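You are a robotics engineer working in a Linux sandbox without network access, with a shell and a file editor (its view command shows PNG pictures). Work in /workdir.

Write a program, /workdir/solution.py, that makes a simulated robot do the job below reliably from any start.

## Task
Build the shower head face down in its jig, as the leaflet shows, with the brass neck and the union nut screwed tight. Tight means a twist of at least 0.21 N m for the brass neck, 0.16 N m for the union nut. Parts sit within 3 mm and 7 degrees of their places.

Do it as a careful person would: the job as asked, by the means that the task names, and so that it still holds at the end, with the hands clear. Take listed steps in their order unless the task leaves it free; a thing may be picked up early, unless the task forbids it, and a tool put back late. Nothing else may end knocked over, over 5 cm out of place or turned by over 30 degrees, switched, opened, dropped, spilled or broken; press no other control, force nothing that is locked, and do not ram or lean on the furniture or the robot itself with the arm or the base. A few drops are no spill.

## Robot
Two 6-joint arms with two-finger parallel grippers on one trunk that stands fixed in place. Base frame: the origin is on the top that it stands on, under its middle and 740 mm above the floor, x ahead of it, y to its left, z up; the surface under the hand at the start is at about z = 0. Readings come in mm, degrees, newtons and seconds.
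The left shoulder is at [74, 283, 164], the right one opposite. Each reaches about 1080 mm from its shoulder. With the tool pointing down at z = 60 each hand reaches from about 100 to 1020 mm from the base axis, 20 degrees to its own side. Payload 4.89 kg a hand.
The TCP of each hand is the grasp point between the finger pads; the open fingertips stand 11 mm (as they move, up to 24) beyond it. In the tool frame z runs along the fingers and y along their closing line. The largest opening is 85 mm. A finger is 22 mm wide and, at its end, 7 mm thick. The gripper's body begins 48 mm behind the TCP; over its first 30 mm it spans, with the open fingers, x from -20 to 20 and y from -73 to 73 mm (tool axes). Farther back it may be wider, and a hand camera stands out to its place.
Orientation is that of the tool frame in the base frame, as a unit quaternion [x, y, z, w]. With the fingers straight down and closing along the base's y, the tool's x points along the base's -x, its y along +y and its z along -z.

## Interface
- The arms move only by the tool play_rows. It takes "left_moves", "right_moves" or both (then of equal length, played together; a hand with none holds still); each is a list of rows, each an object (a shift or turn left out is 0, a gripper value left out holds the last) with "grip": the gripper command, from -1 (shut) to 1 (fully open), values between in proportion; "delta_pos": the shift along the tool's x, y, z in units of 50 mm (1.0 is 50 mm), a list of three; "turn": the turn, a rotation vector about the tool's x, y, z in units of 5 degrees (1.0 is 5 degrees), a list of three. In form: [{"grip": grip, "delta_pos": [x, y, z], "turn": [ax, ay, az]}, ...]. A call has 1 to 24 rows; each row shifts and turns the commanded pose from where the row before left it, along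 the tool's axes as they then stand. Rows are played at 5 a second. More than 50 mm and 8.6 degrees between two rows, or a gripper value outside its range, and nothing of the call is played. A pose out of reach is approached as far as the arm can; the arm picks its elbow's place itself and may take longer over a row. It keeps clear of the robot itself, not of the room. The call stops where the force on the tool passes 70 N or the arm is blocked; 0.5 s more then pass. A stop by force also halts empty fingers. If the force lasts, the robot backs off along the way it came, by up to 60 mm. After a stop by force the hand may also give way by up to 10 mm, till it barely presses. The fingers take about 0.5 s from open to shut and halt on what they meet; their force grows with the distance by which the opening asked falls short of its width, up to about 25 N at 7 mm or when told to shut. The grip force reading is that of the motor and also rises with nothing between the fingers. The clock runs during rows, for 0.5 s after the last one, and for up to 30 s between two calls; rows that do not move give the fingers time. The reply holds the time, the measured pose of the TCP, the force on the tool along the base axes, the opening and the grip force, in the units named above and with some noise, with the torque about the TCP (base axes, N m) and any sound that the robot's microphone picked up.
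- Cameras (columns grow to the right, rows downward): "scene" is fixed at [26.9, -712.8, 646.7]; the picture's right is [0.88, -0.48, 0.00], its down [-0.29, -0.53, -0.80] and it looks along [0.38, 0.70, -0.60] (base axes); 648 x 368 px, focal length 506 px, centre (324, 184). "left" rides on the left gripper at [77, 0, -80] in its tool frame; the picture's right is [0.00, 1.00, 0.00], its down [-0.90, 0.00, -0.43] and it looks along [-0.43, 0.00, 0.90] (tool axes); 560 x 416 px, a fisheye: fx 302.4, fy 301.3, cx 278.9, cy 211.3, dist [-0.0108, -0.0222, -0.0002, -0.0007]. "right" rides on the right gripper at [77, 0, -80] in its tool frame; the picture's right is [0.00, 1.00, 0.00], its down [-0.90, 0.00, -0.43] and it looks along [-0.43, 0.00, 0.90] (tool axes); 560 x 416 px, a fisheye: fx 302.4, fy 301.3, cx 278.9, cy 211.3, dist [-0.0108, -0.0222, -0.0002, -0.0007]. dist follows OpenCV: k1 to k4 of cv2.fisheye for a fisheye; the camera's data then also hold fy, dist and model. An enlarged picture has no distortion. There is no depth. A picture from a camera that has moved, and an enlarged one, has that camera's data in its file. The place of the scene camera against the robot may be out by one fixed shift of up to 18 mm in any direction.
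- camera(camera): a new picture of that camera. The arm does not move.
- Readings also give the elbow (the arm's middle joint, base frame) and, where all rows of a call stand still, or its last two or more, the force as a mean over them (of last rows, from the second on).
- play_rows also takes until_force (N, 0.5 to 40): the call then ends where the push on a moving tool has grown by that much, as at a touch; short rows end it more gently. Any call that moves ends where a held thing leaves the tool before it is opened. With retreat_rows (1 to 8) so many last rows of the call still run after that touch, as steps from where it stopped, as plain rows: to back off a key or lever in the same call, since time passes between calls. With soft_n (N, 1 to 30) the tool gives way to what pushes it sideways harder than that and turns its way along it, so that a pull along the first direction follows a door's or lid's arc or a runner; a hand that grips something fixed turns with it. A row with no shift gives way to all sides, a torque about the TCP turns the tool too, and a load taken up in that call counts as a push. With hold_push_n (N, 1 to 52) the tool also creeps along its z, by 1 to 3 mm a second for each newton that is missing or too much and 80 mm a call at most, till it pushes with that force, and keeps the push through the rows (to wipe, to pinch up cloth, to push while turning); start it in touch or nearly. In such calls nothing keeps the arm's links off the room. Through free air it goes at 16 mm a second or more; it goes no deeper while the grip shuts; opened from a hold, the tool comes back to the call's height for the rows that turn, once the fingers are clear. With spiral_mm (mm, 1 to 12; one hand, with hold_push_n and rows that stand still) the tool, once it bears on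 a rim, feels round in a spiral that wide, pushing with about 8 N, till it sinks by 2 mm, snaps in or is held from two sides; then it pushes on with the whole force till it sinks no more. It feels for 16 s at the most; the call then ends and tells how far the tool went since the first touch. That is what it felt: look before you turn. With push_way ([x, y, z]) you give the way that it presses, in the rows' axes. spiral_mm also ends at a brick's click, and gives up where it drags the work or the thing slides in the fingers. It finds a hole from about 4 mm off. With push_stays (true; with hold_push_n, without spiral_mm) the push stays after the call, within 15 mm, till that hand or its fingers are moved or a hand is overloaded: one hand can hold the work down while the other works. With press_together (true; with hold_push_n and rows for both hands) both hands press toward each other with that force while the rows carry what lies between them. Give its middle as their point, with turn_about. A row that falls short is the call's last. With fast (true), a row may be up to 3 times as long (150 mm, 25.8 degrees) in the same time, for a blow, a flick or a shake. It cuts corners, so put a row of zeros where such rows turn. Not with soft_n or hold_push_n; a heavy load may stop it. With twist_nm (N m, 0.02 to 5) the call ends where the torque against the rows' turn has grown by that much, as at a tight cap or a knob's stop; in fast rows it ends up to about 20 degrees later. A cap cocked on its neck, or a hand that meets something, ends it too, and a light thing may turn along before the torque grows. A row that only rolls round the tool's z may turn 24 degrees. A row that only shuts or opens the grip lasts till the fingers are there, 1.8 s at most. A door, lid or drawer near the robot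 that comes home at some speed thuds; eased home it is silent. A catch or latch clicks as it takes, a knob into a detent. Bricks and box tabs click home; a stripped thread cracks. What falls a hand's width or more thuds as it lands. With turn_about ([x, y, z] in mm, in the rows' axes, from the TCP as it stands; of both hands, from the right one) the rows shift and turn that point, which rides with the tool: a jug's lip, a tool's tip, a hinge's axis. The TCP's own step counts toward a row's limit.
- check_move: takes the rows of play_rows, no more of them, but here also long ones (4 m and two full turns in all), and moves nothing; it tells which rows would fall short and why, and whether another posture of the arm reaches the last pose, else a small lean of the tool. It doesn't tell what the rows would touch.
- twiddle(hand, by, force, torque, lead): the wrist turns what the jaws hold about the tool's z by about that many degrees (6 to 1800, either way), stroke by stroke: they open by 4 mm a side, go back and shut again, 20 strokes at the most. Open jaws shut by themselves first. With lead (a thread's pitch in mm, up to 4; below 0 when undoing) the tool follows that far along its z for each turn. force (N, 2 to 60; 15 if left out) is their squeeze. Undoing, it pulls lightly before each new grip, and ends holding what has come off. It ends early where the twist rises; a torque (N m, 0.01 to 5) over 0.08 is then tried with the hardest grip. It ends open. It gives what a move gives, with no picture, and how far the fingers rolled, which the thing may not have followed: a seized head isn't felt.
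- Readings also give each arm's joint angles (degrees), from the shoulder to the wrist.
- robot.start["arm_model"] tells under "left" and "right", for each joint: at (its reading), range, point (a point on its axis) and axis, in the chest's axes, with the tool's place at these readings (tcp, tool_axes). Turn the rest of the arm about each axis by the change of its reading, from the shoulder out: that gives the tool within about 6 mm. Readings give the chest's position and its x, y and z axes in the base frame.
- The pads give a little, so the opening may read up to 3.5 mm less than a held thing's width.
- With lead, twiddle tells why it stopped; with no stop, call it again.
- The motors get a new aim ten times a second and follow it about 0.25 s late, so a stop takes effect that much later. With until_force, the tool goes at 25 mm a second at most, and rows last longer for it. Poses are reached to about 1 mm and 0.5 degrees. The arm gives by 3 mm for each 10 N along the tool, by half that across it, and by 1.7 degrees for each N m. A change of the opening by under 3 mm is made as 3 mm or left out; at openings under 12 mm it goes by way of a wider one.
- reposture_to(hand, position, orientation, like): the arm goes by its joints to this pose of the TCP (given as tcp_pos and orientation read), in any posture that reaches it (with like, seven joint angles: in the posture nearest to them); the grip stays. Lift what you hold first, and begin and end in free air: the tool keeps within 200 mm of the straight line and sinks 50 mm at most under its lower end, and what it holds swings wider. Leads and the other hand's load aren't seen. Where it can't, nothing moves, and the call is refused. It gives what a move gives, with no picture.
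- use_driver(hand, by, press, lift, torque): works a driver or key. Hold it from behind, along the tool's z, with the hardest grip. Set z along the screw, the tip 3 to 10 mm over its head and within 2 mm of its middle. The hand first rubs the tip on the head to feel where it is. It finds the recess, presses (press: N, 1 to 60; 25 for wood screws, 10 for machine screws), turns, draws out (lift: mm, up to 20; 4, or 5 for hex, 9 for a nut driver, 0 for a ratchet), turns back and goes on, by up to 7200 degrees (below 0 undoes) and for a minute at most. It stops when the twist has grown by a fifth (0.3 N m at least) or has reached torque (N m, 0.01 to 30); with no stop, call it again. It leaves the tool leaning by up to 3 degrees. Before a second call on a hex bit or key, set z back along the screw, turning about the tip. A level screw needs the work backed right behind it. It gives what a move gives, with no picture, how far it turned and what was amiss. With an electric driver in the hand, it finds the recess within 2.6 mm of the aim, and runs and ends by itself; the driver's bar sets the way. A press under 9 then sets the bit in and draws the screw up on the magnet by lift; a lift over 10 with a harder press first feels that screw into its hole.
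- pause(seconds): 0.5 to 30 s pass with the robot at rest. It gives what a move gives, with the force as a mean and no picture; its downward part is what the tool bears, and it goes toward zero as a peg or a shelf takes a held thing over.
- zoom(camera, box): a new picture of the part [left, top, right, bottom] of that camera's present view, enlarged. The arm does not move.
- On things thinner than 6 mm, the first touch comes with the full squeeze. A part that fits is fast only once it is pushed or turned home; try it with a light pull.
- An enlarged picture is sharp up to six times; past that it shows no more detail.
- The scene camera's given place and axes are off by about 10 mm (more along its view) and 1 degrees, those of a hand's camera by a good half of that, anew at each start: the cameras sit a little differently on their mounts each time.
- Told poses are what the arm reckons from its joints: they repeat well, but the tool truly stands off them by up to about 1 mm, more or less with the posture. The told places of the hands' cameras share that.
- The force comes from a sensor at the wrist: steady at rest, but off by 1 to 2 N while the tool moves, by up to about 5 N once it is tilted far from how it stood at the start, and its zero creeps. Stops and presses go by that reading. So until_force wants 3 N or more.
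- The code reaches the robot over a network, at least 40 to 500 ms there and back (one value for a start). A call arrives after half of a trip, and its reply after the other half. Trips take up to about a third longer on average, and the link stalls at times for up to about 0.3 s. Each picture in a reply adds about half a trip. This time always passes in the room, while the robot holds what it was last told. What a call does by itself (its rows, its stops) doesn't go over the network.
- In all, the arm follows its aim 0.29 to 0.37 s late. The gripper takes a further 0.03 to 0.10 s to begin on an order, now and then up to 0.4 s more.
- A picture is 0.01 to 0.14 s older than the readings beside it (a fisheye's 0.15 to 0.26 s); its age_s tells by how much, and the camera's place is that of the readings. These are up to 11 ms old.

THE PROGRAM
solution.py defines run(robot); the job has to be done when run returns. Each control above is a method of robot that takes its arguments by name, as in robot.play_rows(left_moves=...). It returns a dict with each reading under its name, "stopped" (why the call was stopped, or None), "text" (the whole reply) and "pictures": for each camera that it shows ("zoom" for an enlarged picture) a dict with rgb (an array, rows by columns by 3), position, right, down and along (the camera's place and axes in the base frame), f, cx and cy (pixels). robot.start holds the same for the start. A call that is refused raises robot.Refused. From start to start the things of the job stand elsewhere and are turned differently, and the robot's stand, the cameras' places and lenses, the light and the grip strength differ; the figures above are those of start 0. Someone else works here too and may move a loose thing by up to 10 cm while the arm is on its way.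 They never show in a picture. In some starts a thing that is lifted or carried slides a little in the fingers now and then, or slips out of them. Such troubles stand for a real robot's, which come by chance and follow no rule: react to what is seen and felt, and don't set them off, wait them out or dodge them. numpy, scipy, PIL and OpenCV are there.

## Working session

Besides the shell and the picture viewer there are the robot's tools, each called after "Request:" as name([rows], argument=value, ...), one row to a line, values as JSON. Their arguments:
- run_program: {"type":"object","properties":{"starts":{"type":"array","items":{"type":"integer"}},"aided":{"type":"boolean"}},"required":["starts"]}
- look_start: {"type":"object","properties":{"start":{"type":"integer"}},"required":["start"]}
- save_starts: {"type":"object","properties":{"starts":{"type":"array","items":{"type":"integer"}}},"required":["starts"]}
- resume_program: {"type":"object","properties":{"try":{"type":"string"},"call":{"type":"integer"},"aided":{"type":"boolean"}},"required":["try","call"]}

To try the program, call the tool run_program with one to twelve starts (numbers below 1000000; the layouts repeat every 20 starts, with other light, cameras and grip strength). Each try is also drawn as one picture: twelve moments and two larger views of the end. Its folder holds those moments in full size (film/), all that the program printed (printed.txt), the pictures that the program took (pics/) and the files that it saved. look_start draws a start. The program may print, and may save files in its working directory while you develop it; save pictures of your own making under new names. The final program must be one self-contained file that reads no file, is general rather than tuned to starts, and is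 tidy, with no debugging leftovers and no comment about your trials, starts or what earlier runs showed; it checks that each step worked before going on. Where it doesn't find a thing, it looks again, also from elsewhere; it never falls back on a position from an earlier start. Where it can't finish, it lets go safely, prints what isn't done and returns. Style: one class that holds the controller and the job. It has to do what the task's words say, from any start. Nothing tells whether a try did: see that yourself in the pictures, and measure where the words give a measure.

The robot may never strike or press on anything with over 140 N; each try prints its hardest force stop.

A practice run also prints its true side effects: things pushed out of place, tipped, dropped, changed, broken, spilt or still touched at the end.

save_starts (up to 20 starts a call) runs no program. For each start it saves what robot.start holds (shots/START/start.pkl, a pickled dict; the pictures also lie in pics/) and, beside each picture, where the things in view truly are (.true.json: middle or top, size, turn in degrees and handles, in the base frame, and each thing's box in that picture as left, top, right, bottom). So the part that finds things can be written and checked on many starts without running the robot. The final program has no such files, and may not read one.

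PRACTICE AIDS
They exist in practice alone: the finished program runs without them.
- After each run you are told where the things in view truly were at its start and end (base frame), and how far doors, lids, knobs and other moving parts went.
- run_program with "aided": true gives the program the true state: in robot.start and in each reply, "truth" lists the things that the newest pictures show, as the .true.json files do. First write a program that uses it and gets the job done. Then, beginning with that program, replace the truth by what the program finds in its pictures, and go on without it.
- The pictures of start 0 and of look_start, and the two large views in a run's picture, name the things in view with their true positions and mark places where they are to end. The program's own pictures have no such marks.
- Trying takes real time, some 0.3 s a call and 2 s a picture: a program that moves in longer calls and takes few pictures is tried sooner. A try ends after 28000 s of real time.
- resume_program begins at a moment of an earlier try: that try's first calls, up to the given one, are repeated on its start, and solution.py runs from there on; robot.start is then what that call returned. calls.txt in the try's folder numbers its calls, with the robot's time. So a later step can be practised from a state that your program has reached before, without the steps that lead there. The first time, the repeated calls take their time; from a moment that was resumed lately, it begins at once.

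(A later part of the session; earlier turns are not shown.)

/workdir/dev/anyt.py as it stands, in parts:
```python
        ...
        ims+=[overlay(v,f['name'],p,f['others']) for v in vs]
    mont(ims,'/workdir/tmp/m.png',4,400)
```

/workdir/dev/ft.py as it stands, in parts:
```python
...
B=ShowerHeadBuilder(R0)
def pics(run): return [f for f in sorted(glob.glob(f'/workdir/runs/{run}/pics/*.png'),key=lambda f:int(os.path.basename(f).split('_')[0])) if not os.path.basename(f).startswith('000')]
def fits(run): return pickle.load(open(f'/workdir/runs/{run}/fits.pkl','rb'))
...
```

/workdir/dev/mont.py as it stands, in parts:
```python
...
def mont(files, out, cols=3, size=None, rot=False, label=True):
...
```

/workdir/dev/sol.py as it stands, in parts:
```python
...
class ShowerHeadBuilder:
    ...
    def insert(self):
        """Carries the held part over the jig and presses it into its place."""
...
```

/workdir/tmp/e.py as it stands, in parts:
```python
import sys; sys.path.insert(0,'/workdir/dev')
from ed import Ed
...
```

Request:
run_program(starts=[100,121,142,163,184,205,226,247,268,289,310,331])

```text
start 100: the program ran to its end; ended at 749 s after 402 calls; force stops 0; side effects: none; picture: runs/036_start100/film.png
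truly, at the start (base frame, mm): spray plate middle [184.0, 130.0, 19.0], turned 105.0 degrees; nozzle mat middle [396.0, -161.0, 7.0], turned 99.0 degrees; chrome cover middle [460.0, 299.0, 11.0], turned 74.0 degrees; flow limiter middle [311.0, -238.0, 9.0], turned 122.0 degrees; swivel ball middle [469.0, -3.0, 17.0], turned 51.0 degrees; inlet strainer middle [281.0, -194.0, 10.0], turned -147.0 degrees; brass neck middle [344.0, -298.0, 12.0], turned 4.0 degrees; union nut middle [149.0, 12.0, 13.0], turned 142.0 degrees; shower head leaflet middle [607.0, -26.0, 133.0], turned -91.0 degrees
truly, at the end (base frame, mm): spray plate middle [330.0, 0.0, 31.0], turned 89.0 degrees; chrome cover middle [329.0, 0.0, 31.0], turned -1.0 degrees; swivel ball middle [330.0, 0.0, 81.0], turned 42.0 degrees; inlet strainer middle [330.0, 0.0, 101.0], turned -117.0 degrees; brass neck middle [330.0, 0.0, 53.0], turned 17.0 degrees; union nut middle [330.0, 0.0, 70.0], turned -127.0 degrees
The shower head is built.

start 121: the program ran to its end; ended at 717 s after 400 calls; force stops 0; side effects: none; picture: runs/036_start121/film.png
truly, at the start (base frame, mm): spray plate middle [159.0, 78.0, 19.0], turned 152.0 degrees; nozzle mat middle [305.0, -172.0, 7.0], turned 114.0 degrees; chrome cover middle [467.0, 376.0, 11.0], turned 7.0 degrees; flow limiter middle [237.0, -19.0, 9.0], turned -48.0 degrees; swivel ball middle [415.0, 130.0, 17.0], turned -176.0 degrees; inlet strainer middle [442.0, -164.0, 10.0], turned 55.0 degrees; brass neck middle [300.0, -291.0, 12.0], turned 89.0 degrees; union nut middle [426.0, -85.0, 13.0], turned -130.0 degrees; shower head leaflet middle [599.0, -62.0, 133.0], turned -95.0 degrees
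truly, at the end (base frame, mm): spray plate middle [330.0, 0.0, 31.0], turned 179.0 degrees; chrome cover middle [330.0, 0.0, 31.0], turned -1.0 degrees; swivel ball middle [330.0, 0.0, 81.0], turned 147.0 degrees; inlet strainer middle [330.0, 0.0, 101.0], turned 85.0 degrees; brass neck middle [330.0, 0.0, 53.0], turned 102.0 degrees; union nut middle [330.0, 0.0, 70.0], turned -101.0 degrees
The shower head is built.

start 142: the program ran to its end; ended at 1065 s after 615 calls; force stops 0; side effects: none; picture: runs/036_start142/film.png
truly, at the start (base frame, mm): spray plate middle [49.0, 179.0, 19.0], turned -120.0 degrees; nozzle mat middle [313.0, 117.0, 7.0], turned 1.0 degrees; chrome cover middle [287.0, 425.0, 11.0], turned 66.0 degrees; flow limiter middle [141.0, -232.0, 9.0], turned -62.0 degrees; swivel ball middle [74.0, 47.0, 17.0], turned 17.0 degrees; inlet strainer middle [191.0, -262.0, 10.0], turned 102.0 degrees; brass neck middle [294.0, -88.0, 12.0], turned 179.0 degrees; union nut middle [268.0, -256.0, 13.0], turned -12.0 degrees; shower head leaflet middle [478.0, 4.0, 133.0], turned -88.0 degrees
truly, at the end (base frame, mm): spray plate middle [180.0, 50.0, 31.0], turned -91.0 degrees; chrome cover middle [180.0, 50.0, 31.0], turned -1.0 degrees; swivel ball middle [180.0, 50.0, 81.0], turned -124.0 degrees; inlet strainer middle [180.0, 51.0, 101.0], turned 117.0 degrees; brass neck middle [180.0, 50.0, 53.0], turned -166.0 degrees; union nut middle [180.0, 50.0, 70.0], turned 45.0 degrees
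At the spray plate: it isn't where it was seen.
The shower head is built.

start 163: the program ran to its end; ended at 897 s after 418 calls; force stops 0; side effects: none; picture: runs/036_start163/film.png
truly, at the start (base frame, mm): spray plate middle [407.0, 164.0, 19.0], turned -6.0 degrees; nozzle mat middle [423.0, -158.0, 7.0], turned -113.0 degrees; chrome cover middle [179.0, 122.0, 11.0], turned 16.0 degrees; flow limiter middle [232.0, -181.0, 9.0], turned 87.0 degrees; swivel ball middle [279.0, 111.0, 17.0], turned -159.0 degrees; inlet strainer middle [457.0, -264.0, 10.0], turned 77.0 degrees; brass neck middle [339.0, -318.0, 12.0], turned 153.0 degrees; union nut middle [317.0, -134.0, 13.0], turned 25.0 degrees; shower head leaflet middle [658.0, 11.0, 133.0], turned -90.0 degrees
truly, at the end (base frame, mm): spray plate middle [330.0, 0.0, 31.0], turned -1.0 degrees; chrome cover middle [330.0, 0.0, 31.0], turned -1.0 degrees; swivel ball middle [329.0, 0.0, 81.0], turned -164.0 degrees; inlet strainer middle [330.0, 0.0, 101.0], turned 107.0 degrees; brass neck middle [330.0, 0.0, 53.0], turned 178.0 degrees; union nut middle [330.0, 0.0, 70.0], turned 22.0 degrees
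The shower head is built.

start 184: the program ran to its end; ended at 1111 s after 523 calls; force stops 0; side effects: none; picture: runs/036_start184/film.png
truly, at the start (base frame, mm): spray plate middle [131.0, 202.0, 19.0], turned 146.0 degrees; nozzle mat middle [458.0, -55.0, 7.0], turned 75.0 degrees; chrome cover middle [407.0, 303.0, 11.0], turned 131.0 degrees; flow limiter middle [491.0, -220.0, 9.0], turned -95.0 degrees; swivel ball middle [222.0, 375.0, 17.0], turned 81.0 degrees; inlet strainer middle [353.0, -255.0, 10.0], turned -110.0 degrees; brass neck middle [348.0, -348.0, 12.0], turned -30.0 degrees; union nut middle [103.0, -251.0, 13.0], turned 120.0 degrees; shower head leaflet middle [654.0, -81.0, 133.0], turned -88.0 degrees
truly, at the end (base frame, mm): spray plate middle [330.0, 0.0, 31.0], turned 179.0 degrees; chrome cover middle [329.0, 0.0, 31.0], turned 88.0 degrees; swivel ball middle [330.0, 0.0, 81.0], turned 15.0 degrees; inlet strainer middle [330.0, 0.0, 101.0], turned -80.0 degrees; brass neck middle [330.0, 0.0, 53.0], turned -4.0 degrees; union nut middle [330.0, 0.0, 70.0], turned 106.0 degrees
At the brass neck: it isn't where it was seen.
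The shower head is built.

start 205: the program ran to its end; ended at 858 s after 452 calls; force stops 0; side effects: none; picture: runs/036_start205/film.png
truly, at the start (base frame, mm): spray plate middle [154.0, 137.0, 19.0], turned 99.0 degrees; nozzle mat middle [268.0, -244.0, 7.0], turned 64.0 degrees; chrome cover middle [215.0, 382.0, 11.0], turned 69.0 degrees; flow limiter middle [463.0, -110.0, 9.0], turned -138.0 degrees; swivel ball middle [255.0, -142.0, 17.0], turned 37.0 degrees; inlet strainer middle [390.0, -129.0, 10.0], turned -41.0 degrees; brass neck middle [386.0, 102.0, 12.0], turned -77.0 degrees; union nut middle [267.0, -377.0, 13.0], turned 124.0 degrees; shower head leaflet middle [603.0, -34.0, 133.0], turned -86.0 degrees
truly, at the end (base frame, mm): spray plate middle [280.0, 0.0, 31.0], turned 89.0 degrees; chrome cover middle [280.0, 0.0, 31.0], turned -1.0 degrees; swivel ball middle [280.0, 0.0, 81.0], turned 63.0 degrees; inlet strainer middle [280.0, 0.0, 101.0], turned -12.0 degrees; brass neck middle [280.0, 0.0, 53.0], turned -120.0 degrees; union nut middle [280.0, 0.0, 70.0], turned -173.0 degrees
The shower head is built.

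start 226: the program ran to its end; ended at 830 s after 431 calls; force stops 0; side effects: none; picture: runs/036_start226/film.png
truly, at the start (base frame, mm): spray plate middle [212.0, 248.0, 19.0], turned 59.0 degrees; nozzle mat middle [422.0, 65.0, 7.0], turned 17.0 degrees; chrome cover middle [408.0, 333.0, 11.0], turned -156.0 degrees; flow limiter middle [464.0, -17.0, 9.0], turned -55.0 degrees; swivel ball middle [168.0, 76.0, 17.0], turned -145.0 degrees; brass neck middle [314.0, -261.0, 12.0], turned 57.0 degrees; union nut middle [158.0, 8.0, 13.0], turned -63.0 degrees; shower head leaflet middle [604.0, 124.0, 133.0], turned -89.0 degrees
truly, at the end (base frame, mm): spray plate middle [280.0, 50.0, 31.0], turned 89.0 degrees; chrome cover middle [280.0, 50.0, 31.0], turned 179.0 degrees; swivel ball middle [280.0, 50.0, 81.0], turned -152.0 degrees; inlet strainer middle [281.0, 50.0, 101.0], turned -59.0 degrees; brass neck middle [280.0, 50.0, 53.0], turned 102.0 degrees; union nut middle [280.0, 50.0, 70.0], turned 27.0 degrees; shower head leaflet middle [604.0, 124.0, 133.0], turned -89.0 degrees
The shower head is built.

start 247: the program ran to its end; ended at 741 s after 425 calls; force stops 0; side effects: none; picture: runs/036_start247/film.png
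truly, at the start (base frame, mm): spray plate middle [454.0, 138.0, 19.0], turned -137.0 degrees; nozzle mat middle [199.0, -160.0, 7.0], turned -79.0 degrees; chrome cover middle [236.0, 144.0, 11.0], turned -16.0 degrees; flow limiter middle [455.0, -49.0, 9.0], turned 145.0 degrees; swivel ball middle [169.0, -70.0, 17.0], turned 32.0 degrees; inlet strainer middle [511.0, -29.0, 10.0], turned 106.0 degrees; brass neck middle [326.0, -261.0, 12.0], turned -128.0 degrees; union nut middle [514.0, -263.0, 13.0], turned 24.0 degrees; shower head leaflet middle [662.0, -80.0, 133.0], turned -89.0 degrees
truly, at the end (base frame, mm): spray plate middle [330.0, -50.0, 31.0], turned 179.0 degrees; chrome cover middle [330.0, -50.0, 31.0], turned -1.0 degrees; flow limiter middle [330.0, -50.0, 64.0], turned 143.0 degrees; swivel ball middle [330.0, -49.0, 81.0], turned 27.0 degrees; inlet strainer middle [330.0, -49.0, 101.0], turned 105.0 degrees; brass neck middle [330.0, -50.0, 53.0], turned -107.0 degrees; union nut middle [330.0, -50.0, 70.0], turned 53.0 degrees
The shower head is built.

start 268: the program ran to its end; ended at 871 s after 445 calls; force stops 0; side effects: none; picture: runs/036_start268/film.png
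truly, at the start (base frame, mm): spray plate middle [258.0, 115.0, 19.0], turned 16.0 degrees; nozzle mat middle [411.0, -29.0, 7.0], turned -72.0 degrees; chrome cover middle [135.0, 261.0, 11.0], turned 74.0 degrees; flow limiter middle [420.0, -193.0, 9.0], turned -150.0 degrees; swivel ball middle [474.0, -182.0, 17.0], turned -107.0 degrees; inlet strainer middle [325.0, -287.0, 10.0], turned -168.0 degrees; brass neck middle [254.0, -452.0, 12.0], turned -168.0 degrees; union nut middle [146.0, -116.0, 13.0], turned -150.0 degrees; shower head leaflet middle [616.0, -40.0, 133.0], turned -88.0 degrees
truly, at the end (base frame, mm): spray plate middle [280.0, -100.0, 31.0], turned -1.0 degrees; chrome cover middle [280.0, -100.0, 31.0], turned 88.0 degrees; flow limiter middle [280.0, -100.0, 64.0], turned -122.0 degrees; swivel ball middle [280.0, -100.0, 81.0], turned -78.0 degrees; inlet strainer middle [280.0, -100.0, 101.0], turned -139.0 degrees; brass neck middle [280.0, -100.0, 53.0], turned -101.0 degrees; union nut middle [280.0, -100.0, 70.0], turned -149.0 degrees
The shower head is built.

start 289: the program ran to its end; ended at 741 s after 434 calls; force stops 0; side effects: none; picture: runs/036_start289/film.png
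truly, at the start (base frame, mm): spray plate middle [276.0, 144.0, 19.0], turned -50.0 degrees; nozzle mat middle [476.0, -225.0, 7.0], turned -27.0 degrees; chrome cover middle [460.0, 267.0, 11.0], turned 94.0 degrees; flow limiter middle [143.0, -14.0, 9.0], turned 97.0 degrees; swivel ball middle [158.0, 229.0, 17.0], turned 124.0 degrees; inlet strainer middle [504.0, -340.0, 10.0], turned -73.0 degrees; brass neck middle [361.0, -227.0, 12.0], turned 84.0 degrees; union nut middle [82.0, -97.0, 13.0], turned 96.0 degrees; shower head leaflet middle [656.0, -25.0, 133.0], turned -89.0 degrees
truly, at the end (base frame, mm): spray plate middle [330.0, -50.0, 31.0], turned -91.0 degrees; chrome cover middle [330.0, -50.0, 31.0], turned 89.0 degrees; swivel ball middle [330.0, -50.0, 81.0], turned 116.0 degrees; inlet strainer middle [330.0, -50.0, 101.0], turned -13.0 degrees; brass neck middle [330.0, -50.0, 53.0], turned 103.0 degrees; union nut middle [330.0, -50.0, 70.0], turned 62.0 degrees
The shower head is built.

start 310: the program ran to its end; ended at 867 s after 449 calls; force stops 0; side effects: none; picture: runs/036_start310/film.png
truly, at the start (base frame, mm): spray plate middle [193.0, 174.0, 19.0], turned -91.0 degrees; nozzle mat middle [429.0, -326.0, 7.0], turned 110.0 degrees; chrome cover middle [331.0, 289.0, 11.0], turned 35.0 degrees; swivel ball middle [358.0, 33.0, 17.0], turned -16.0 degrees; inlet strainer middle [472.0, -141.0, 10.0], turned -95.0 degrees; brass neck middle [219.0, -87.0, 12.0], turned 179.0 degrees; union nut middle [237.0, -403.0, 13.0], turned -48.0 degrees; shower head leaflet middle [664.0, -1.0, 133.0], turned -88.0 degrees
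truly, at the end (base frame, mm): spray plate middle [330.0, -100.0, 31.0], turned -91.0 degrees; chrome cover middle [330.0, -100.0, 31.0], turned -2.0 degrees; swivel ball middle [330.0, -100.0, 81.0], turned -54.0 degrees; inlet strainer middle [330.0, -100.0, 101.0], turned -95.0 degrees; brass neck middle [330.0, -100.0, 53.0], turned 164.0 degrees; union nut middle [330.0, -100.0, 70.0], turned 43.0 degrees
The shower head is built.

start 331: the program ran to its end; ended at 795 s after 480 calls; force stops 0; side effects: none; picture: runs/036_start331/film.png
truly, at the start (base frame, mm): spray plate middle [286.0, 135.0, 19.0], turned -141.0 degrees; nozzle mat middle [160.0, -8.0, 7.0], turned 102.0 degrees; chrome cover middle [326.0, 298.0, 11.0], turned 141.0 degrees; flow limiter middle [461.0, -273.0, 9.0], turned 136.0 degrees; swivel ball middle [476.0, -32.0, 17.0], turned 149.0 degrees; inlet strainer middle [255.0, -280.0, 10.0], turned -42.0 degrees; brass neck middle [315.0, -497.0, 12.0], turned 21.0 degrees; union nut middle [476.0, -348.0, 13.0], turned 72.0 degrees; shower head leaflet middle [660.0, -59.0, 133.0], turned -91.0 degrees
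truly, at the end (base frame, mm): spray plate middle [330.0, -50.0, 31.0], turned 179.0 degrees; chrome cover middle [330.0, -50.0, 31.0], turned 88.0 degrees; flow limiter middle [330.0, -50.0, 64.0], turned 160.0 degrees; swivel ball middle [329.0, -51.0, 81.0], turned 142.0 degrees; inlet strainer middle [330.0, -51.0, 101.0], turned -42.0 degrees; brass neck middle [330.0, -50.0, 53.0], turned 94.0 degrees; union nut middle [330.0, -50.0, 70.0], turned 129.0 degrees
At the brass neck: it isn't where it was seen.
The shower head is built.
```

View /workdir/runs/036_start142/film.png

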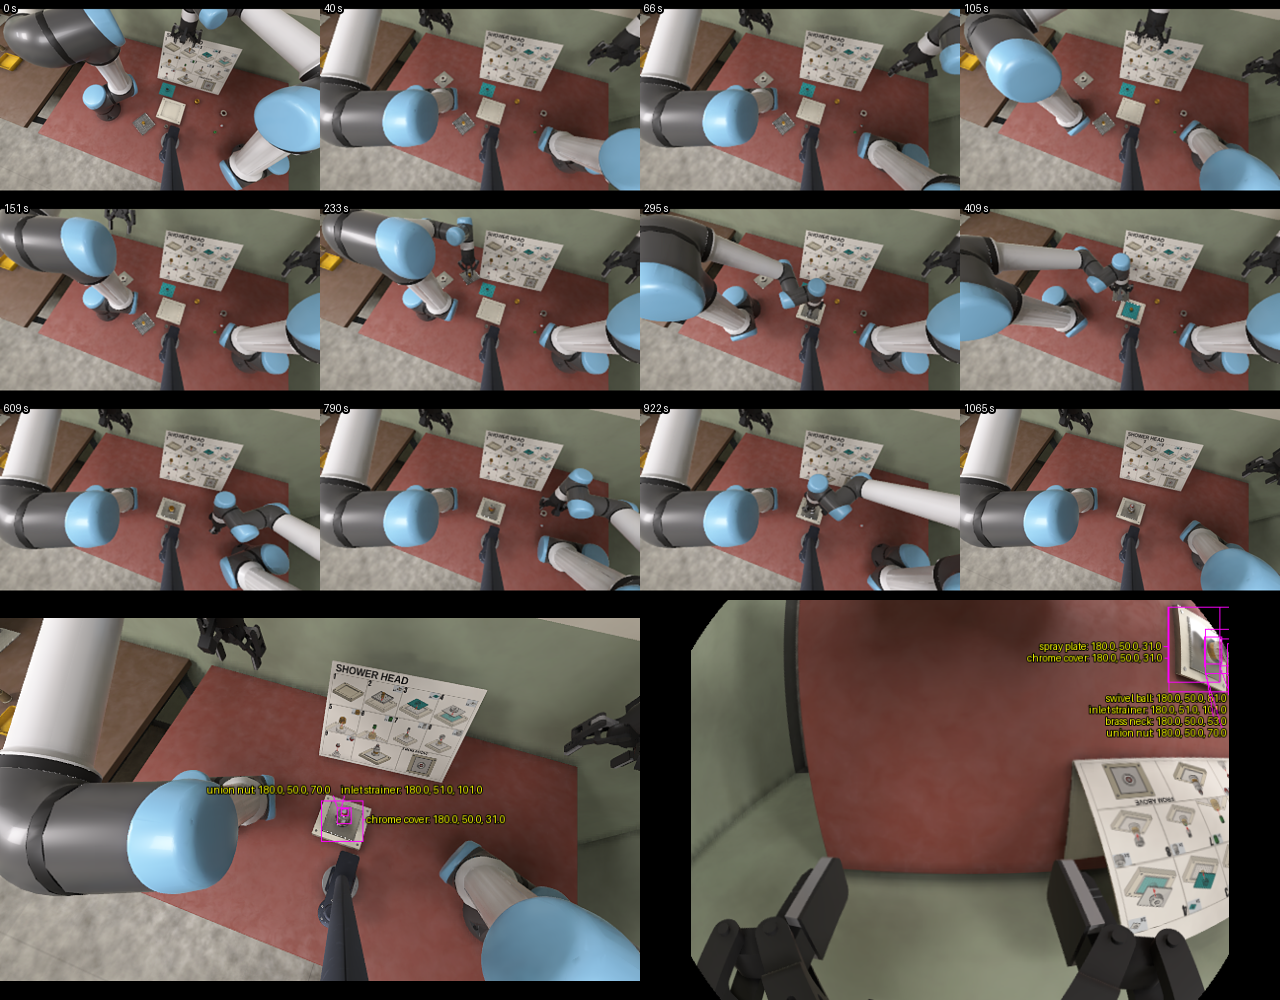

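Request:
run_program(starts=[412,433,454,475,496,517,538,559,1000,1022,1070,1103])

```text
start 412: the program ran to its end; ended at 782 s after 444 calls; force stops 0; side effects: none; picture: runs/037_start412/film.png
truly, at the start (base frame, mm): spray plate middle [140.0, -50.0, 19.0], turned -37.0 degrees; nozzle mat middle [164.0, -294.0, 7.0], turned -68.0 degrees; chrome cover middle [360.0, 218.0, 11.0], turned -66.0 degrees; flow limiter middle [402.0, 61.0, 9.0], turned 72.0 degrees; swivel ball middle [454.0, 59.0, 17.0], turned 74.0 degrees; inlet strainer middle [317.0, -331.0, 10.0], turned 165.0 degrees; brass neck middle [256.0, -240.0, 12.0], turned -95.0 degrees; union nut middle [519.0, -108.0, 13.0], turned -55.0 degrees; shower head leaflet middle [668.0, -182.0, 133.0], turned -92.0 degrees
truly, at the end (base frame, mm): spray plate middle [330.0, -100.0, 31.0], turned -91.0 degrees; chrome cover middle [330.0, -100.0, 31.0], turned -90.0 degrees; swivel ball middle [330.0, -100.0, 81.0], turned 37.0 degrees; inlet strainer middle [330.0, -100.0, 101.0], turned -165.0 degrees; brass neck middle [330.0, -100.0, 53.0], turned -93.0 degrees; union nut middle [330.0, -100.0, 70.0], turned -53.0 degrees; shower head leaflet middle [668.0, -182.0, 133.0], turned -92.0 degrees
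The shower head is built.

start 433: the program ran to its end; ended at 836 s after 512 calls; force stops 0; side effects: none; picture: runs/037_start433/film.png
truly, at the start (base frame, mm): spray plate middle [332.0, 178.0, 19.0], turned 62.0 degrees; nozzle mat middle [198.0, -307.0, 7.0], turned -121.0 degrees; chrome cover middle [345.0, 420.0, 11.0], turned -13.0 degrees; flow limiter middle [296.0, -156.0, 9.0], turned -98.0 degrees; swivel ball middle [142.0, 206.0, 17.0], turned 166.0 degrees; inlet strainer middle [465.0, -11.0, 10.0], turned 17.0 degrees; brass neck middle [500.0, -302.0, 12.0], turned 131.0 degrees; union nut middle [356.0, -337.0, 13.0], turned -45.0 degrees; shower head leaflet middle [626.0, -7.0, 133.0], turned -86.0 degrees
truly, at the end (base frame, mm): spray plate middle [330.0, 0.0, 31.0], turned 89.0 degrees; chrome cover middle [330.0, 0.0, 31.0], turned -91.0 degrees; swivel ball middle [330.0, 0.0, 81.0], turned -167.0 degrees; inlet strainer middle [330.0, 0.0, 101.0], turned 18.0 degrees; brass neck middle [330.0, 0.0, 53.0], turned 151.0 degrees; union nut middle [330.0, 0.0, 70.0], turned 11.0 degrees
At the chrome cover: it isn't where it was seen.
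The shower head is built.

start 454: the program ran to its end; ended at 839 s after 468 calls; force stops 0; side effects: none; picture: runs/037_start454/film.png
truly, at the start (base frame, mm): spray plate middle [140.0, 32.0, 19.0], turned -83.0 degrees; nozzle mat middle [305.0, -178.0, 7.0], turned 86.0 degrees; chrome cover middle [396.0, 214.0, 11.0], turned -79.0 degrees; flow limiter middle [450.0, -13.0, 9.0], turned -129.0 degrees; swivel ball middle [453.0, 101.0, 17.0], turned -174.0 degrees; inlet strainer middle [285.0, -335.0, 10.0], turned -87.0 degrees; brass neck middle [175.0, -177.0, 12.0], turned -38.0 degrees; union nut middle [380.0, -324.0, 13.0], turned 137.0 degrees; shower head leaflet middle [667.0, -19.0, 133.0], turned -90.0 degrees
truly, at the end (base frame, mm): spray plate middle [330.0, 0.0, 31.0], turned -1.0 degrees; chrome cover middle [330.0, 0.0, 31.0], turned -91.0 degrees; swivel ball middle [330.0, -1.0, 81.0], turned -177.0 degrees; inlet strainer middle [330.0, 0.0, 101.0], turned -71.0 degrees; brass neck middle [330.0, 0.0, 53.0], turned -49.0 degrees; union nut middle [330.0, 0.0, 70.0], turned -166.0 degrees
The shower head is built.

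start 475: the program ran to its end; ended at 775 s after 436 calls; force stops 0; side effects: none; picture: runs/037_start475/film.png
truly, at the start (base frame, mm): spray plate middle [137.0, 14.0, 19.0], turned 170.0 degrees; nozzle mat middle [146.0, -191.0, 7.0], turned -54.0 degrees; chrome cover middle [480.0, 303.0, 11.0], turned -69.0 degrees; flow limiter middle [443.0, -305.0, 9.0], turned 153.0 degrees; swivel ball middle [503.0, -291.0, 17.0], turned 56.0 degrees; inlet strainer middle [387.0, -413.0, 10.0], turned 41.0 degrees; brass neck middle [161.0, -87.0, 12.0], turned -121.0 degrees; union nut middle [268.0, -448.0, 13.0], turned 57.0 degrees; shower head leaflet middle [663.0, -43.0, 133.0], turned -90.0 degrees
truly, at the end (base frame, mm): spray plate middle [330.0, -100.0, 31.0], turned -91.0 degrees; chrome cover middle [330.0, -100.0, 31.0], turned -91.0 degrees; flow limiter middle [330.0, -100.0, 64.0], turned -177.0 degrees; swivel ball middle [330.0, -100.0, 81.0], turned 87.0 degrees; inlet strainer middle [330.0, -100.0, 101.0], turned 101.0 degrees; brass neck middle [330.0, -100.0, 53.0], turned -158.0 degrees; union nut middle [330.0, -100.0, 70.0], turned 123.0 degrees
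The shower head is built.

start 496: the program ran to its end; ended at 842 s after 475 calls; force stops 0; side effects: none; picture: runs/037_start496/film.png
truly, at the start (base frame, mm): spray plate middle [213.0, 89.0, 19.0], turned 72.0 degrees; nozzle mat middle [254.0, -357.0, 7.0], turned 44.0 degrees; chrome cover middle [369.0, 164.0, 11.0], turned -166.0 degrees; flow limiter middle [455.0, -225.0, 9.0], turned -123.0 degrees; swivel ball middle [443.0, -53.0, 17.0], turned -82.0 degrees; inlet strainer middle [222.0, -231.0, 10.0], turned 67.0 degrees; brass neck middle [395.0, -301.0, 12.0], turned -17.0 degrees; union nut middle [212.0, -65.0, 13.0], turned -40.0 degrees; shower head leaflet middle [632.0, -20.0, 133.0], turned -83.0 degrees
truly, at the end (base frame, mm): spray plate middle [330.0, -50.0, 31.0], turned 89.0 degrees; chrome cover middle [330.0, -50.0, 31.0], turned 179.0 degrees; swivel ball middle [330.0, -50.0, 81.0], turned -84.0 degrees; inlet strainer middle [330.0, -50.0, 101.0], turned 97.0 degrees; brass neck middle [330.0, -50.0, 53.0], turned 4.0 degrees; union nut middle [330.0, -50.0, 70.0], turned -37.0 degrees
At the chrome cover: it slipped out of the fingers.
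The shower head is built.

start 517: the program ran to its end; ended at 849 s after 428 calls; force stops 0; side effects: none; picture: runs/037_start517/film.png
truly, at the start (base frame, mm): spray plate middle [359.0, 155.0, 19.0], turned -38.0 degrees; nozzle mat middle [448.0, -250.0, 7.0], turned 65.0 degrees; chrome cover middle [347.0, 357.0, 11.0], turned 11.0 degrees; flow limiter middle [496.0, 77.0, 9.0], turned 114.0 degrees; swivel ball middle [218.0, -53.0, 17.0], turned 123.0 degrees; inlet strainer middle [322.0, -215.0, 10.0], turned 117.0 degrees; brass neck middle [478.0, -92.0, 12.0], turned -20.0 degrees; union nut middle [403.0, -375.0, 13.0], turned -4.0 degrees; shower head leaflet middle [640.0, -103.0, 133.0], turned -95.0 degrees
truly, at the end (base frame, mm): spray plate middle [330.0, -50.0, 31.0], turned -91.0 degrees; chrome cover middle [330.0, -50.0, 31.0], turned -89.0 degrees; flow limiter middle [330.0, -50.0, 64.0], turned 79.0 degrees; swivel ball middle [330.0, -49.0, 81.0], turned 120.0 degrees; inlet strainer middle [330.0, -50.0, 101.0], turned 147.0 degrees; brass neck middle [330.0, -50.0, 53.0], turned -35.0 degrees; union nut middle [330.0, -50.0, 70.0], turned 63.0 degrees
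At the nozzle mat: the fingers didn't close on it.
The shower head is built.

start 538: the program ran to its end; ended at 808 s after 431 calls; force stops 0; side effects: none; picture: runs/037_start538/film.png
truly, at the start (base frame, mm): spray plate middle [176.0, 51.0, 19.0], turned 140.0 degrees; nozzle mat middle [254.0, -330.0, 7.0], turned -92.0 degrees; chrome cover middle [376.0, 317.0, 11.0], turned 158.0 degrees; swivel ball middle [426.0, -59.0, 17.0], turned 83.0 degrees; inlet strainer middle [507.0, -330.0, 10.0], turned -70.0 degrees; brass neck middle [29.0, -146.0, 12.0], turned -117.0 degrees; union nut middle [417.0, -211.0, 13.0], turned 31.0 degrees; shower head leaflet middle [609.0, -65.0, 133.0], turned -91.0 degrees
truly, at the end (base frame, mm): spray plate middle [280.0, -100.0, 31.0], turned 89.0 degrees; chrome cover middle [280.0, -100.0, 31.0], turned 89.0 degrees; flow limiter middle [280.0, -100.0, 64.0], turned -170.0 degrees; swivel ball middle [280.0, -100.0, 81.0], turned 76.0 degrees; inlet strainer middle [280.0, -100.0, 101.0], turned -41.0 degrees; brass neck middle [280.0, -100.0, 53.0], turned -166.0 degrees; union nut middle [280.0, -100.0, 70.0], turned 59.0 degrees
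The shower head is built.

start 559: the program ran to its end; ended at 924 s after 518 calls; force stops 0; side effects: none; picture: runs/037_start559/film.png
truly, at the start (base frame, mm): spray plate middle [146.0, -117.0, 19.0], turned -106.0 degrees; nozzle mat middle [348.0, -264.0, 7.0], turned -46.0 degrees; chrome cover middle [293.0, 270.0, 11.0], turned -76.0 degrees; flow limiter middle [217.0, -239.0, 9.0], turned -6.0 degrees; swivel ball middle [474.0, -173.0, 17.0], turned 127.0 degrees; inlet strainer middle [327.0, -533.0, 10.0], turned 108.0 degrees; brass neck middle [444.0, -270.0, 12.0], turned 0.0 degrees; union nut middle [485.0, -422.0, 13.0], turned 103.0 degrees; shower head leaflet middle [656.0, -78.0, 133.0], turned -93.0 degrees
truly, at the end (base frame, mm): spray plate middle [330.0, -100.0, 31.0], turned 179.0 degrees; chrome cover middle [330.0, -100.0, 31.0], turned -91.0 degrees; flow limiter middle [330.0, -100.0, 64.0], turned 41.0 degrees; swivel ball middle [330.0, -100.0, 81.0], turned 157.0 degrees; inlet strainer middle [330.0, -100.0, 101.0], turned -162.0 degrees; brass neck middle [330.0, -100.0, 53.0], turned 18.0 degrees; union nut middle [330.0, -100.0, 70.0], turned 167.0 degrees
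At the flow limiter: it slipped out of the fingers.
At the flow limiter: it slipped out of the fingers.
The shower head is built.

start 1000: the program ran to its end; ended at 839 s after 485 calls; force stops 0; side effects: none; picture: runs/037_start1000/film.png
truly, at the start (base frame, mm): spray plate middle [184.0, 130.0, 19.0], turned 105.0 degrees; nozzle mat middle [396.0, -161.0, 7.0], turned 99.0 degrees; chrome cover middle [460.0, 299.0, 11.0], turned 74.0 degrees; flow limiter middle [311.0, -238.0, 9.0], turned 122.0 degrees; swivel ball middle [469.0, -3.0, 17.0], turned 51.0 degrees; inlet strainer middle [281.0, -194.0, 10.0], turned -147.0 degrees; brass neck middle [344.0, -298.0, 12.0], turned 4.0 degrees; union nut middle [149.0, 12.0, 13.0], turned 142.0 degrees; shower head leaflet middle [607.0, -26.0, 133.0], turned -91.0 degrees
truly, at the end (base frame, mm): spray plate middle [330.0, 0.0, 31.0], turned 89.0 degrees; chrome cover middle [330.0, 0.0, 31.0], turned 1.0 degrees; swivel ball middle [330.0, 0.0, 81.0], turned 43.0 degrees; inlet strainer middle [330.0, 0.0, 101.0], turned -117.0 degrees; brass neck middle [330.0, 0.0, 53.0], turned 69.0 degrees; union nut middle [330.0, 0.0, 70.0], turned -130.0 degrees
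At the brass neck: it isn't where it was seen.
At the brass neck: it slipped out of the fingers.
The shower head is built.

start 1022: the program ran to its end; ended at 1637 s after 723 calls; force stops 0; side effects: none; picture: runs/037_start1022/film.png
truly, at the start (base frame, mm): spray plate middle [49.0, 179.0, 19.0], turned -120.0 degrees; nozzle mat middle [313.0, 117.0, 7.0], turned 1.0 degrees; chrome cover middle [287.0, 425.0, 11.0], turned 66.0 degrees; flow limiter middle [141.0, -232.0, 9.0], turned -62.0 degrees; swivel ball middle [74.0, 47.0, 17.0], turned 17.0 degrees; inlet strainer middle [191.0, -262.0, 10.0], turned 102.0 degrees; brass neck middle [294.0, -88.0, 12.0], turned 179.0 degrees; union nut middle [268.0, -256.0, 13.0], turned -12.0 degrees; shower head leaflet middle [478.0, 4.0, 133.0], turned -88.0 degrees
truly, at the end (base frame, mm): spray plate middle [180.0, 50.0, 31.0], turned -91.0 degrees; chrome cover middle [180.0, 50.0, 31.0], turned 0.0 degrees; swivel ball middle [180.0, 50.0, 81.0], turned 3.0 degrees; inlet strainer middle [180.0, 50.0, 101.0], turned 134.0 degrees; brass neck middle [180.0, 50.0, 53.0], turned -165.0 degrees; union nut middle [180.0, 50.0, 70.0], turned 30.0 degrees
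At the spray plate: it isn't where it was seen.
At the swivel ball: it slipped out of the fingers.
At the swivel ball: it slipped out of the fingers.
The shower head is built.

start 1070: the program ran to its end; ended at 767 s after 442 calls; force stops 0; side effects: none; picture: runs/037_start1070/film.png
truly, at the start (base frame, mm): spray plate middle [193.0, 173.0, 19.0], turned -91.0 degrees; nozzle mat middle [429.0, -326.0, 7.0], turned 110.0 degrees; chrome cover middle [332.0, 289.0, 11.0], turned 35.0 degrees; flow limiter middle [111.0, -314.0, 9.0], turned -126.0 degrees; swivel ball middle [358.0, 32.0, 17.0], turned -16.0 degrees; inlet strainer middle [472.0, -141.0, 10.0], turned -96.0 degrees; brass neck middle [219.0, -87.0, 12.0], turned 179.0 degrees; union nut middle [237.0, -403.0, 13.0], turned -48.0 degrees; shower head leaflet middle [664.0, -2.0, 133.0], turned -88.0 degrees
truly, at the end (base frame, mm): spray plate middle [330.0, -100.0, 31.0], turned -91.0 degrees; chrome cover middle [330.0, -100.0, 31.0], turned -1.0 degrees; swivel ball middle [330.0, -100.0, 81.0], turned -48.0 degrees; inlet strainer middle [330.0, -100.0, 101.0], turned -65.0 degrees; brass neck middle [330.0, -100.0, 53.0], turned 170.0 degrees; union nut middle [330.0, -100.0, 70.0], turned 32.0 degrees
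The shower head is built.

start 1103: the program ran to its end; ended at 683 s after 391 calls; force stops 0; side effects: none; picture: runs/037_start1103/film.png
truly, at the start (base frame, mm): spray plate middle [407.0, 164.0, 19.0], turned -6.0 degrees; nozzle mat middle [423.0, -158.0, 7.0], turned -113.0 degrees; chrome cover middle [179.0, 122.0, 11.0], turned 16.0 degrees; flow limiter middle [232.0, -181.0, 9.0], turned 87.0 degrees; swivel ball middle [279.0, 111.0, 17.0], turned -159.0 degrees; inlet strainer middle [457.0, -264.0, 10.0], turned 77.0 degrees; brass neck middle [339.0, -318.0, 12.0], turned 153.0 degrees; union nut middle [317.0, -134.0, 13.0], turned 25.0 degrees; shower head leaflet middle [658.0, 11.0, 133.0], turned -90.0 degrees
truly, at the end (base frame, mm): spray plate middle [330.0, 0.0, 31.0], turned 0.0 degrees; chrome cover middle [329.0, 0.0, 31.0], turned -1.0 degrees; swivel ball middle [330.0, 0.0, 81.0], turned -166.0 degrees; inlet strainer middle [330.0, 0.0, 101.0], turned 107.0 degrees; brass neck middle [330.0, 0.0, 53.0], turned 168.0 degrees; union nut middle [330.0, 0.0, 70.0], turned 26.0 degrees
The shower head is built.
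```

```bash
cd /workdir; ls runs/037_start559; ls runs/037_start559/pics | head -8; ls runs/037_start559/pics | wc -l; grep -n -E "zoom|twiddle" runs/037_start559/calls.txt | awk '{printf "%s:%s:%s ", $1,$2,$4}' | cut -c1-2600; echo; cat dev/mont.py
```

```text
calls.txt
film
film.png
pics
printed.txt
solution.py
000_left.json
000_left.png
000_right.json
000_right.png
000_scene.json
000_scene.png
012_left.json
012_left.png
278
25:25:46.3:zoom 28:28:50.6:zoom 31:31:54.0:zoom 34:34:58.2:zoom 40:40:72.7:zoom 43:43:77.0:zoom 46:46:80.1:zoom 49:49:84.2:zoom 54:54:88.9:zoom 58:58:93.2:zoom 62:62:99.1:zoom 63:63:99.7:zoom 64:64:100.5:zoom 65:65:101.6:zoom 66:66:102.2:zoom 67:67:102.7:zoom 68:68:103.2:zoom 69:69:103.8:zoom 73:73:109.7:zoom 74:74:110.2:zoom 78:78:115.3:zoom 79:79:115.9:zoom 80:80:116.5:zoom 81:81:117.1:zoom 85:85:123.3:zoom 86:86:123.9:zoom 90:90:130.8:zoom 96:96:140.5:zoom 101:101:147.0:zoom 104:104:152.3:zoom 105:105:152.9:zoom 122:122:174.3:zoom 126:126:178.4:zoom 131:131:185.2:zoom 136:136:192.3:zoom 139:139:197.9:zoom 140:140:198.3:zoom 155:155:219.0:zoom 159:159:223.2:zoom 167:167:238.5:zoom 172:172:245.5:zoom 176:176:252.9:zoom 177:177:253.3:zoom 194:194:275.3:zoom 198:198:279.6:zoom 206:206:297.1:zoom 211:211:303.4:zoom 214:214:307.9:zoom 215:215:308.3:zoom 228:228:323.2:zoom 232:232:327.8:zoom 236:236:333.0:zoom 239:239:388.5:twiddle 240:240:425.7:twiddle 251:251:438.5:zoom 255:255:442.6:zoom 260:260:448.9:zoom 265:265:455.4:zoom 284:284:480.6:zoom 287:287:484.2:zoom 292:292:502.4:zoom 296:296:506.8:zoom 301:301:514.4:zoom 325:325:551.4:zoom 328:328:555.2:zoom 333:333:574.1:zoom 337:337:578.3:zoom 343:343:588.9:zoom 358:358:618.5:zoom 361:361:622.5:zoom 366:366:642.9:zoom 371:371:649.2:zoom 374:374:653.6:zoom 375:375:654.0:zoom 388:388:669.3:zoom 392:392:673.5:zoom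 397:397:680.8:zoom 402:402:687.4:zoom 405:405:691.4:zoom 406:406:691.8:zoom 423:423:711.6:zoom 427:427:715.9:zoom 432:432:724.2:zoom 437:437:730.6:zoom 440:440:736.5:zoom 441:441:736.8:zoom 454:454:753.1:zoom 458:458:757.4:zoom 462:462:762.1:zoom 465:465:818.0:twiddle 466:466:854.4:twiddle 477:477:866.3:zoom 481:481:870.5:zoom 487:487:881.2:zoom 492:492:887.7:zoom 496:496:896.6:zoom 497:497:896.9:zoom 510:510:912.1:zoom 514:514:916.3:zoom 

import sys, cv2, numpy as np, os
def mont(files, out, cols=3, size=None, rot=False, label=True):
    ims=[]
    for f in files:
        im = cv2.imread(f) if isinstance(f,str) else f.copy()
        if rot: im = im[::-1, ::-1].copy()
        if size: 
            k=size/max(im.shape[:2]); im=cv2.resize(im,None,fx=k,fy=k,interpolation=cv2.INTER_AREA if k<1 else cv2.INTER_CUBIC)
        if label and isinstance(f,str): cv2.putText(im,os.path.basename(f)[:-4],(4,16),0,0.5,(0,255,255),1)
        ims.append(im)
    H=max(i.shape[0] for i in ims); W=max(i.shape[1] for i in ims)
    rows=(len(ims)+cols-1)//cols
    M=np.zeros((H*rows,W*cols,3),np.uint8)
    for k,im in enumerate(ims):
        M[k//cols*H:k//cols*H+im.shape[0], k%cols*W:k%cols*W+im.shape[1]]=im
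    cv2.imwrite(out,M)
if __name__=='__main__':
    mont(sys.argv[4:], sys.argv[1], int(sys.argv[2]), int(sys.argv[3]) or None)
```

```bash
cd /workdir; cat > tmp/v.py <<'E'
import sys,glob,cv2; sys.path.insert(0,'/workdir/dev')
from mont import mont
def pic(run,n): return glob.glob(f'/workdir/runs/{run}/pics/{n:03d}_*.png')[0]
def calls(run): return [l.split() for l in open(f'/workdir/runs/{run}/calls.txt') if l[0].isdigit()]
F=[pic('037_start559',n) for n in (260,265,371,374)]
for run in ('037_start1000','037_start1022','037_start1103','037_start559'):
    C=calls(run); z=[int(c[0]) for c in C if c[3]=='zoom']; tw=[int(c[0]) for c in C if c[3]=='twiddle']
    F+=[pic(run,[n for n in z if n>tw[1]][0]),pic(run,z[-1])]
ims=[]
for f in F:
    im=cv2.imread(f)
    if len(ims)>=4: h=im.shape[0]; im=im[h//5:4*h//5,h//5:4*h//5].copy()
    im=cv2.resize(im,(350,350),interpolation=cv2.INTER_CUBIC); cv2.putText(im,f.split('/')[3][4:]+' '+f.split('/')[-1][:3],(4,16),0,0.5,(0,255,255),1); ims.append(im)
mont(ims,'/workdir/tmp/m.png',4)
C=calls('037_start517'); z=[c for c in C if c[3] in('zoom',)]; print([(c[0],c[1]) for c in z if 150<float(c[1])<290])
E
python3 tmp/v.py
```

```text
Traceback (most recent call last):
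  File "/workdir/tmp/v.py", line 5, in <module>
    F=[pic('037_start559',n) for n in (260,265,371,374)]
       ~~~^^^^^^^^^^^^^^^^^^
  File "/workdir/tmp/v.py", line 3, in pic
    def pic(run,n): return glob.glob(f'/workdir/runs/{run}/pics/{n:03d}_*.png')[0]
                           ~~~~~~~~~~~~~~~~~~~~~~~~~~~~~~~~~~~~~~~~~~~~~~~~~~~~^^^
IndexError: list index out of range
```

View /workdir/tmp/m.png

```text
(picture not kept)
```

```bash
cd /workdir; cat > tmp/v.py <<'E'
import sys,glob,cv2; sys.path.insert(0,'/workdir/dev')
from mont import mont
def calls(run): return [l.split() for l in open(f'/workdir/runs/{run}/calls.txt') if l[0].isdigit()]
def pic(run,n):
    shots=[int(c[0]) for c in calls(run) if c[3] in ('zoom','camera')]
    files=[f for f in sorted(glob.glob(f'/workdir/runs/{run}/pics/*.png')) if not f.split('/')[-1].startswith('000')]
    assert len(files)==len(shots),(len(files),len(shots))
    return files[shots.index(n)]
if __name__=='__main__':
    F=[pic('037_start559',n) for n in (260,265,371,374)]
    for run in ('037_start1000','037_start1022','037_start1103','037_start559'):
        C=calls(run); z=[int(c[0]) for c in C if c[3]=='zoom']; tw=[int(c[0]) for c in C if c[3]=='twiddle']
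        F+=[pic(run,[n for n in z if n>tw[1]][0]),pic(run,z[-1])]
    ims=[]
    for f in F:
        im=cv2.imread(f)
        if len(ims)>=4: h=im.shape[0]; im=im[h//8:7*h//8,h//8:7*h//8].copy()
        im=cv2.resize(im,(350,350),interpolation=cv2.INTER_CUBIC); cv2.putText(im,f.split('/')[3][4:]+' '+f.split('/')[-1][:3],(4,16),0,0.5,(0,255,255),1); ims.append(im)
    mont(ims,'/workdir/tmp/m.png',4)
    C=calls('037_start517'); z=[c for c in C if c[3] in('zoom',)]; print([(c[0],c[1]) for c in z if 150<float(c[1])<290])
E
python3 tmp/v.py
```

```text
[('99', '161.5'), ('103', '166.4'), ('111', '185.0'), ('121', '200.2'), ('124', '204.6'), ('129', '219.6'), ('133', '224.7'), ('138', '233.5'), ('143', '241.7'), ('146', '247.6'), ('147', '248.2'), ('160', '268.4'), ('164', '273.3'), ('172', '289.5')]
```

View /workdir/tmp/m.png

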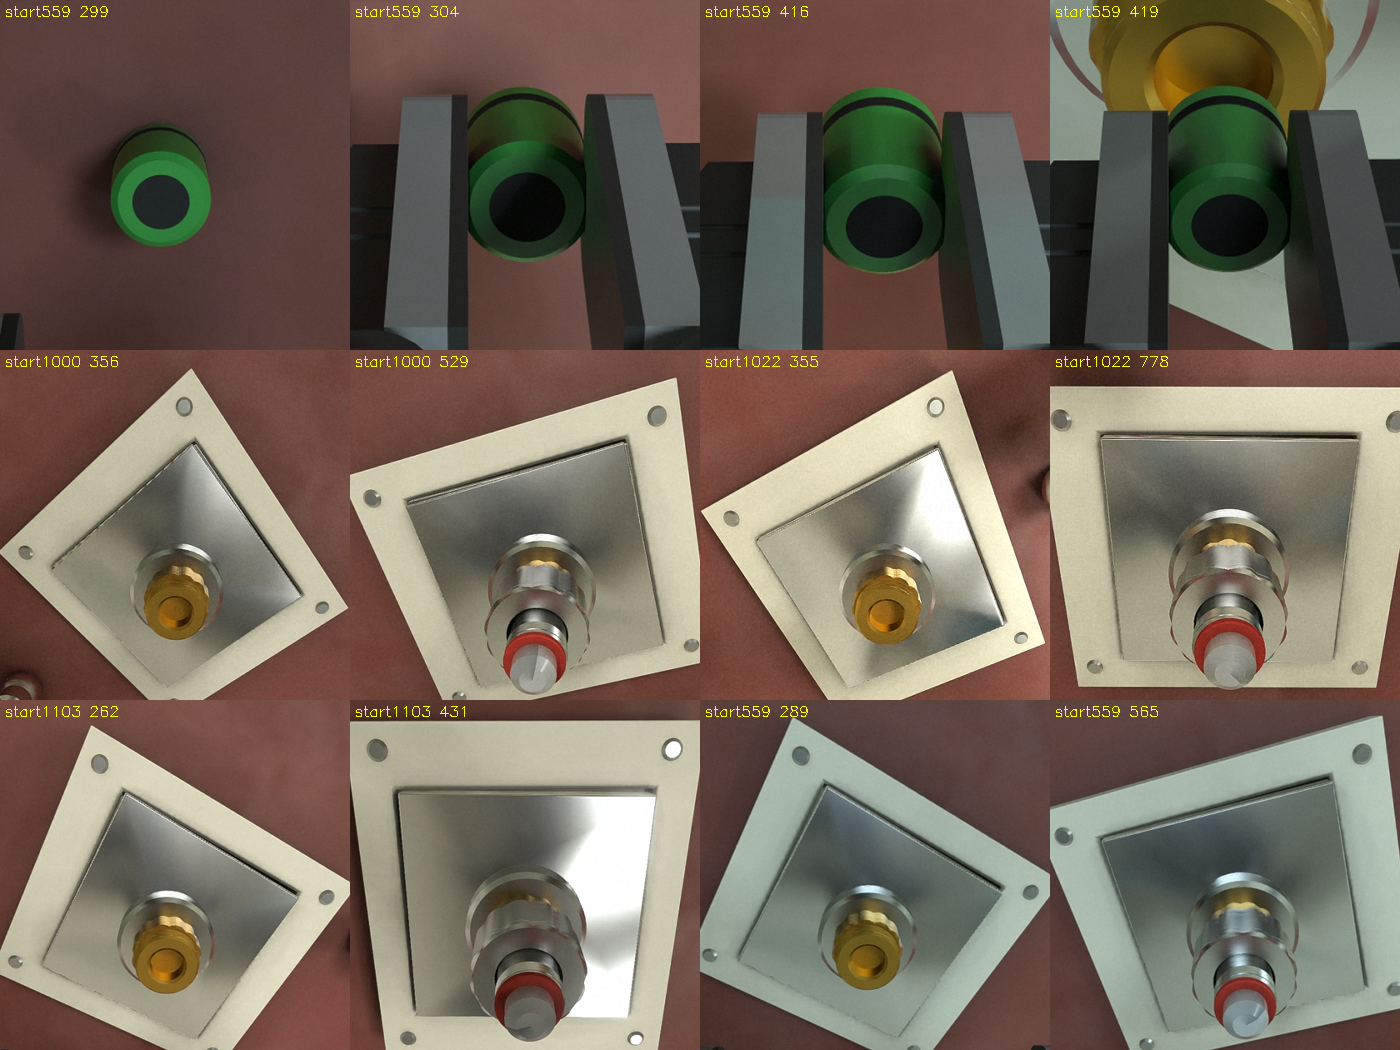

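```bash
cd /workdir; cat > tmp/v2.py <<'E'
import sys; sys.path.insert(0,'/workdir/tmp')
from v import *
C=calls('037_start517'); sh=[int(c[0]) for c in C if c[3] in('zoom','camera') and 111<=int(c[0])<=143]
mont([pic('037_start517',n) for n in sh],'/workdir/tmp/m2.png',4,350); print(sh)
E
python3 tmp/v2.py; sed -n 108,122p runs/037_start517/calls.txt
```

```text
[111, 121, 124, 128, 129, 132, 133, 138, 143]
108 177.8 s check_move
109 183.6 s play_rows
110 184.7 s play_rows
111 185.0 s zoom
112 186.9 s play_rows
113 189.4 s play_rows
114 191.0 s play_rows
115 192.5 s play_rows
116 192.8 s check_move
117 195.2 s play_rows
118 196.5 s play_rows
119 196.8 s check_move
120 199.8 s play_rows
121 200.2 s zoom
122 200.7 s check_move
```

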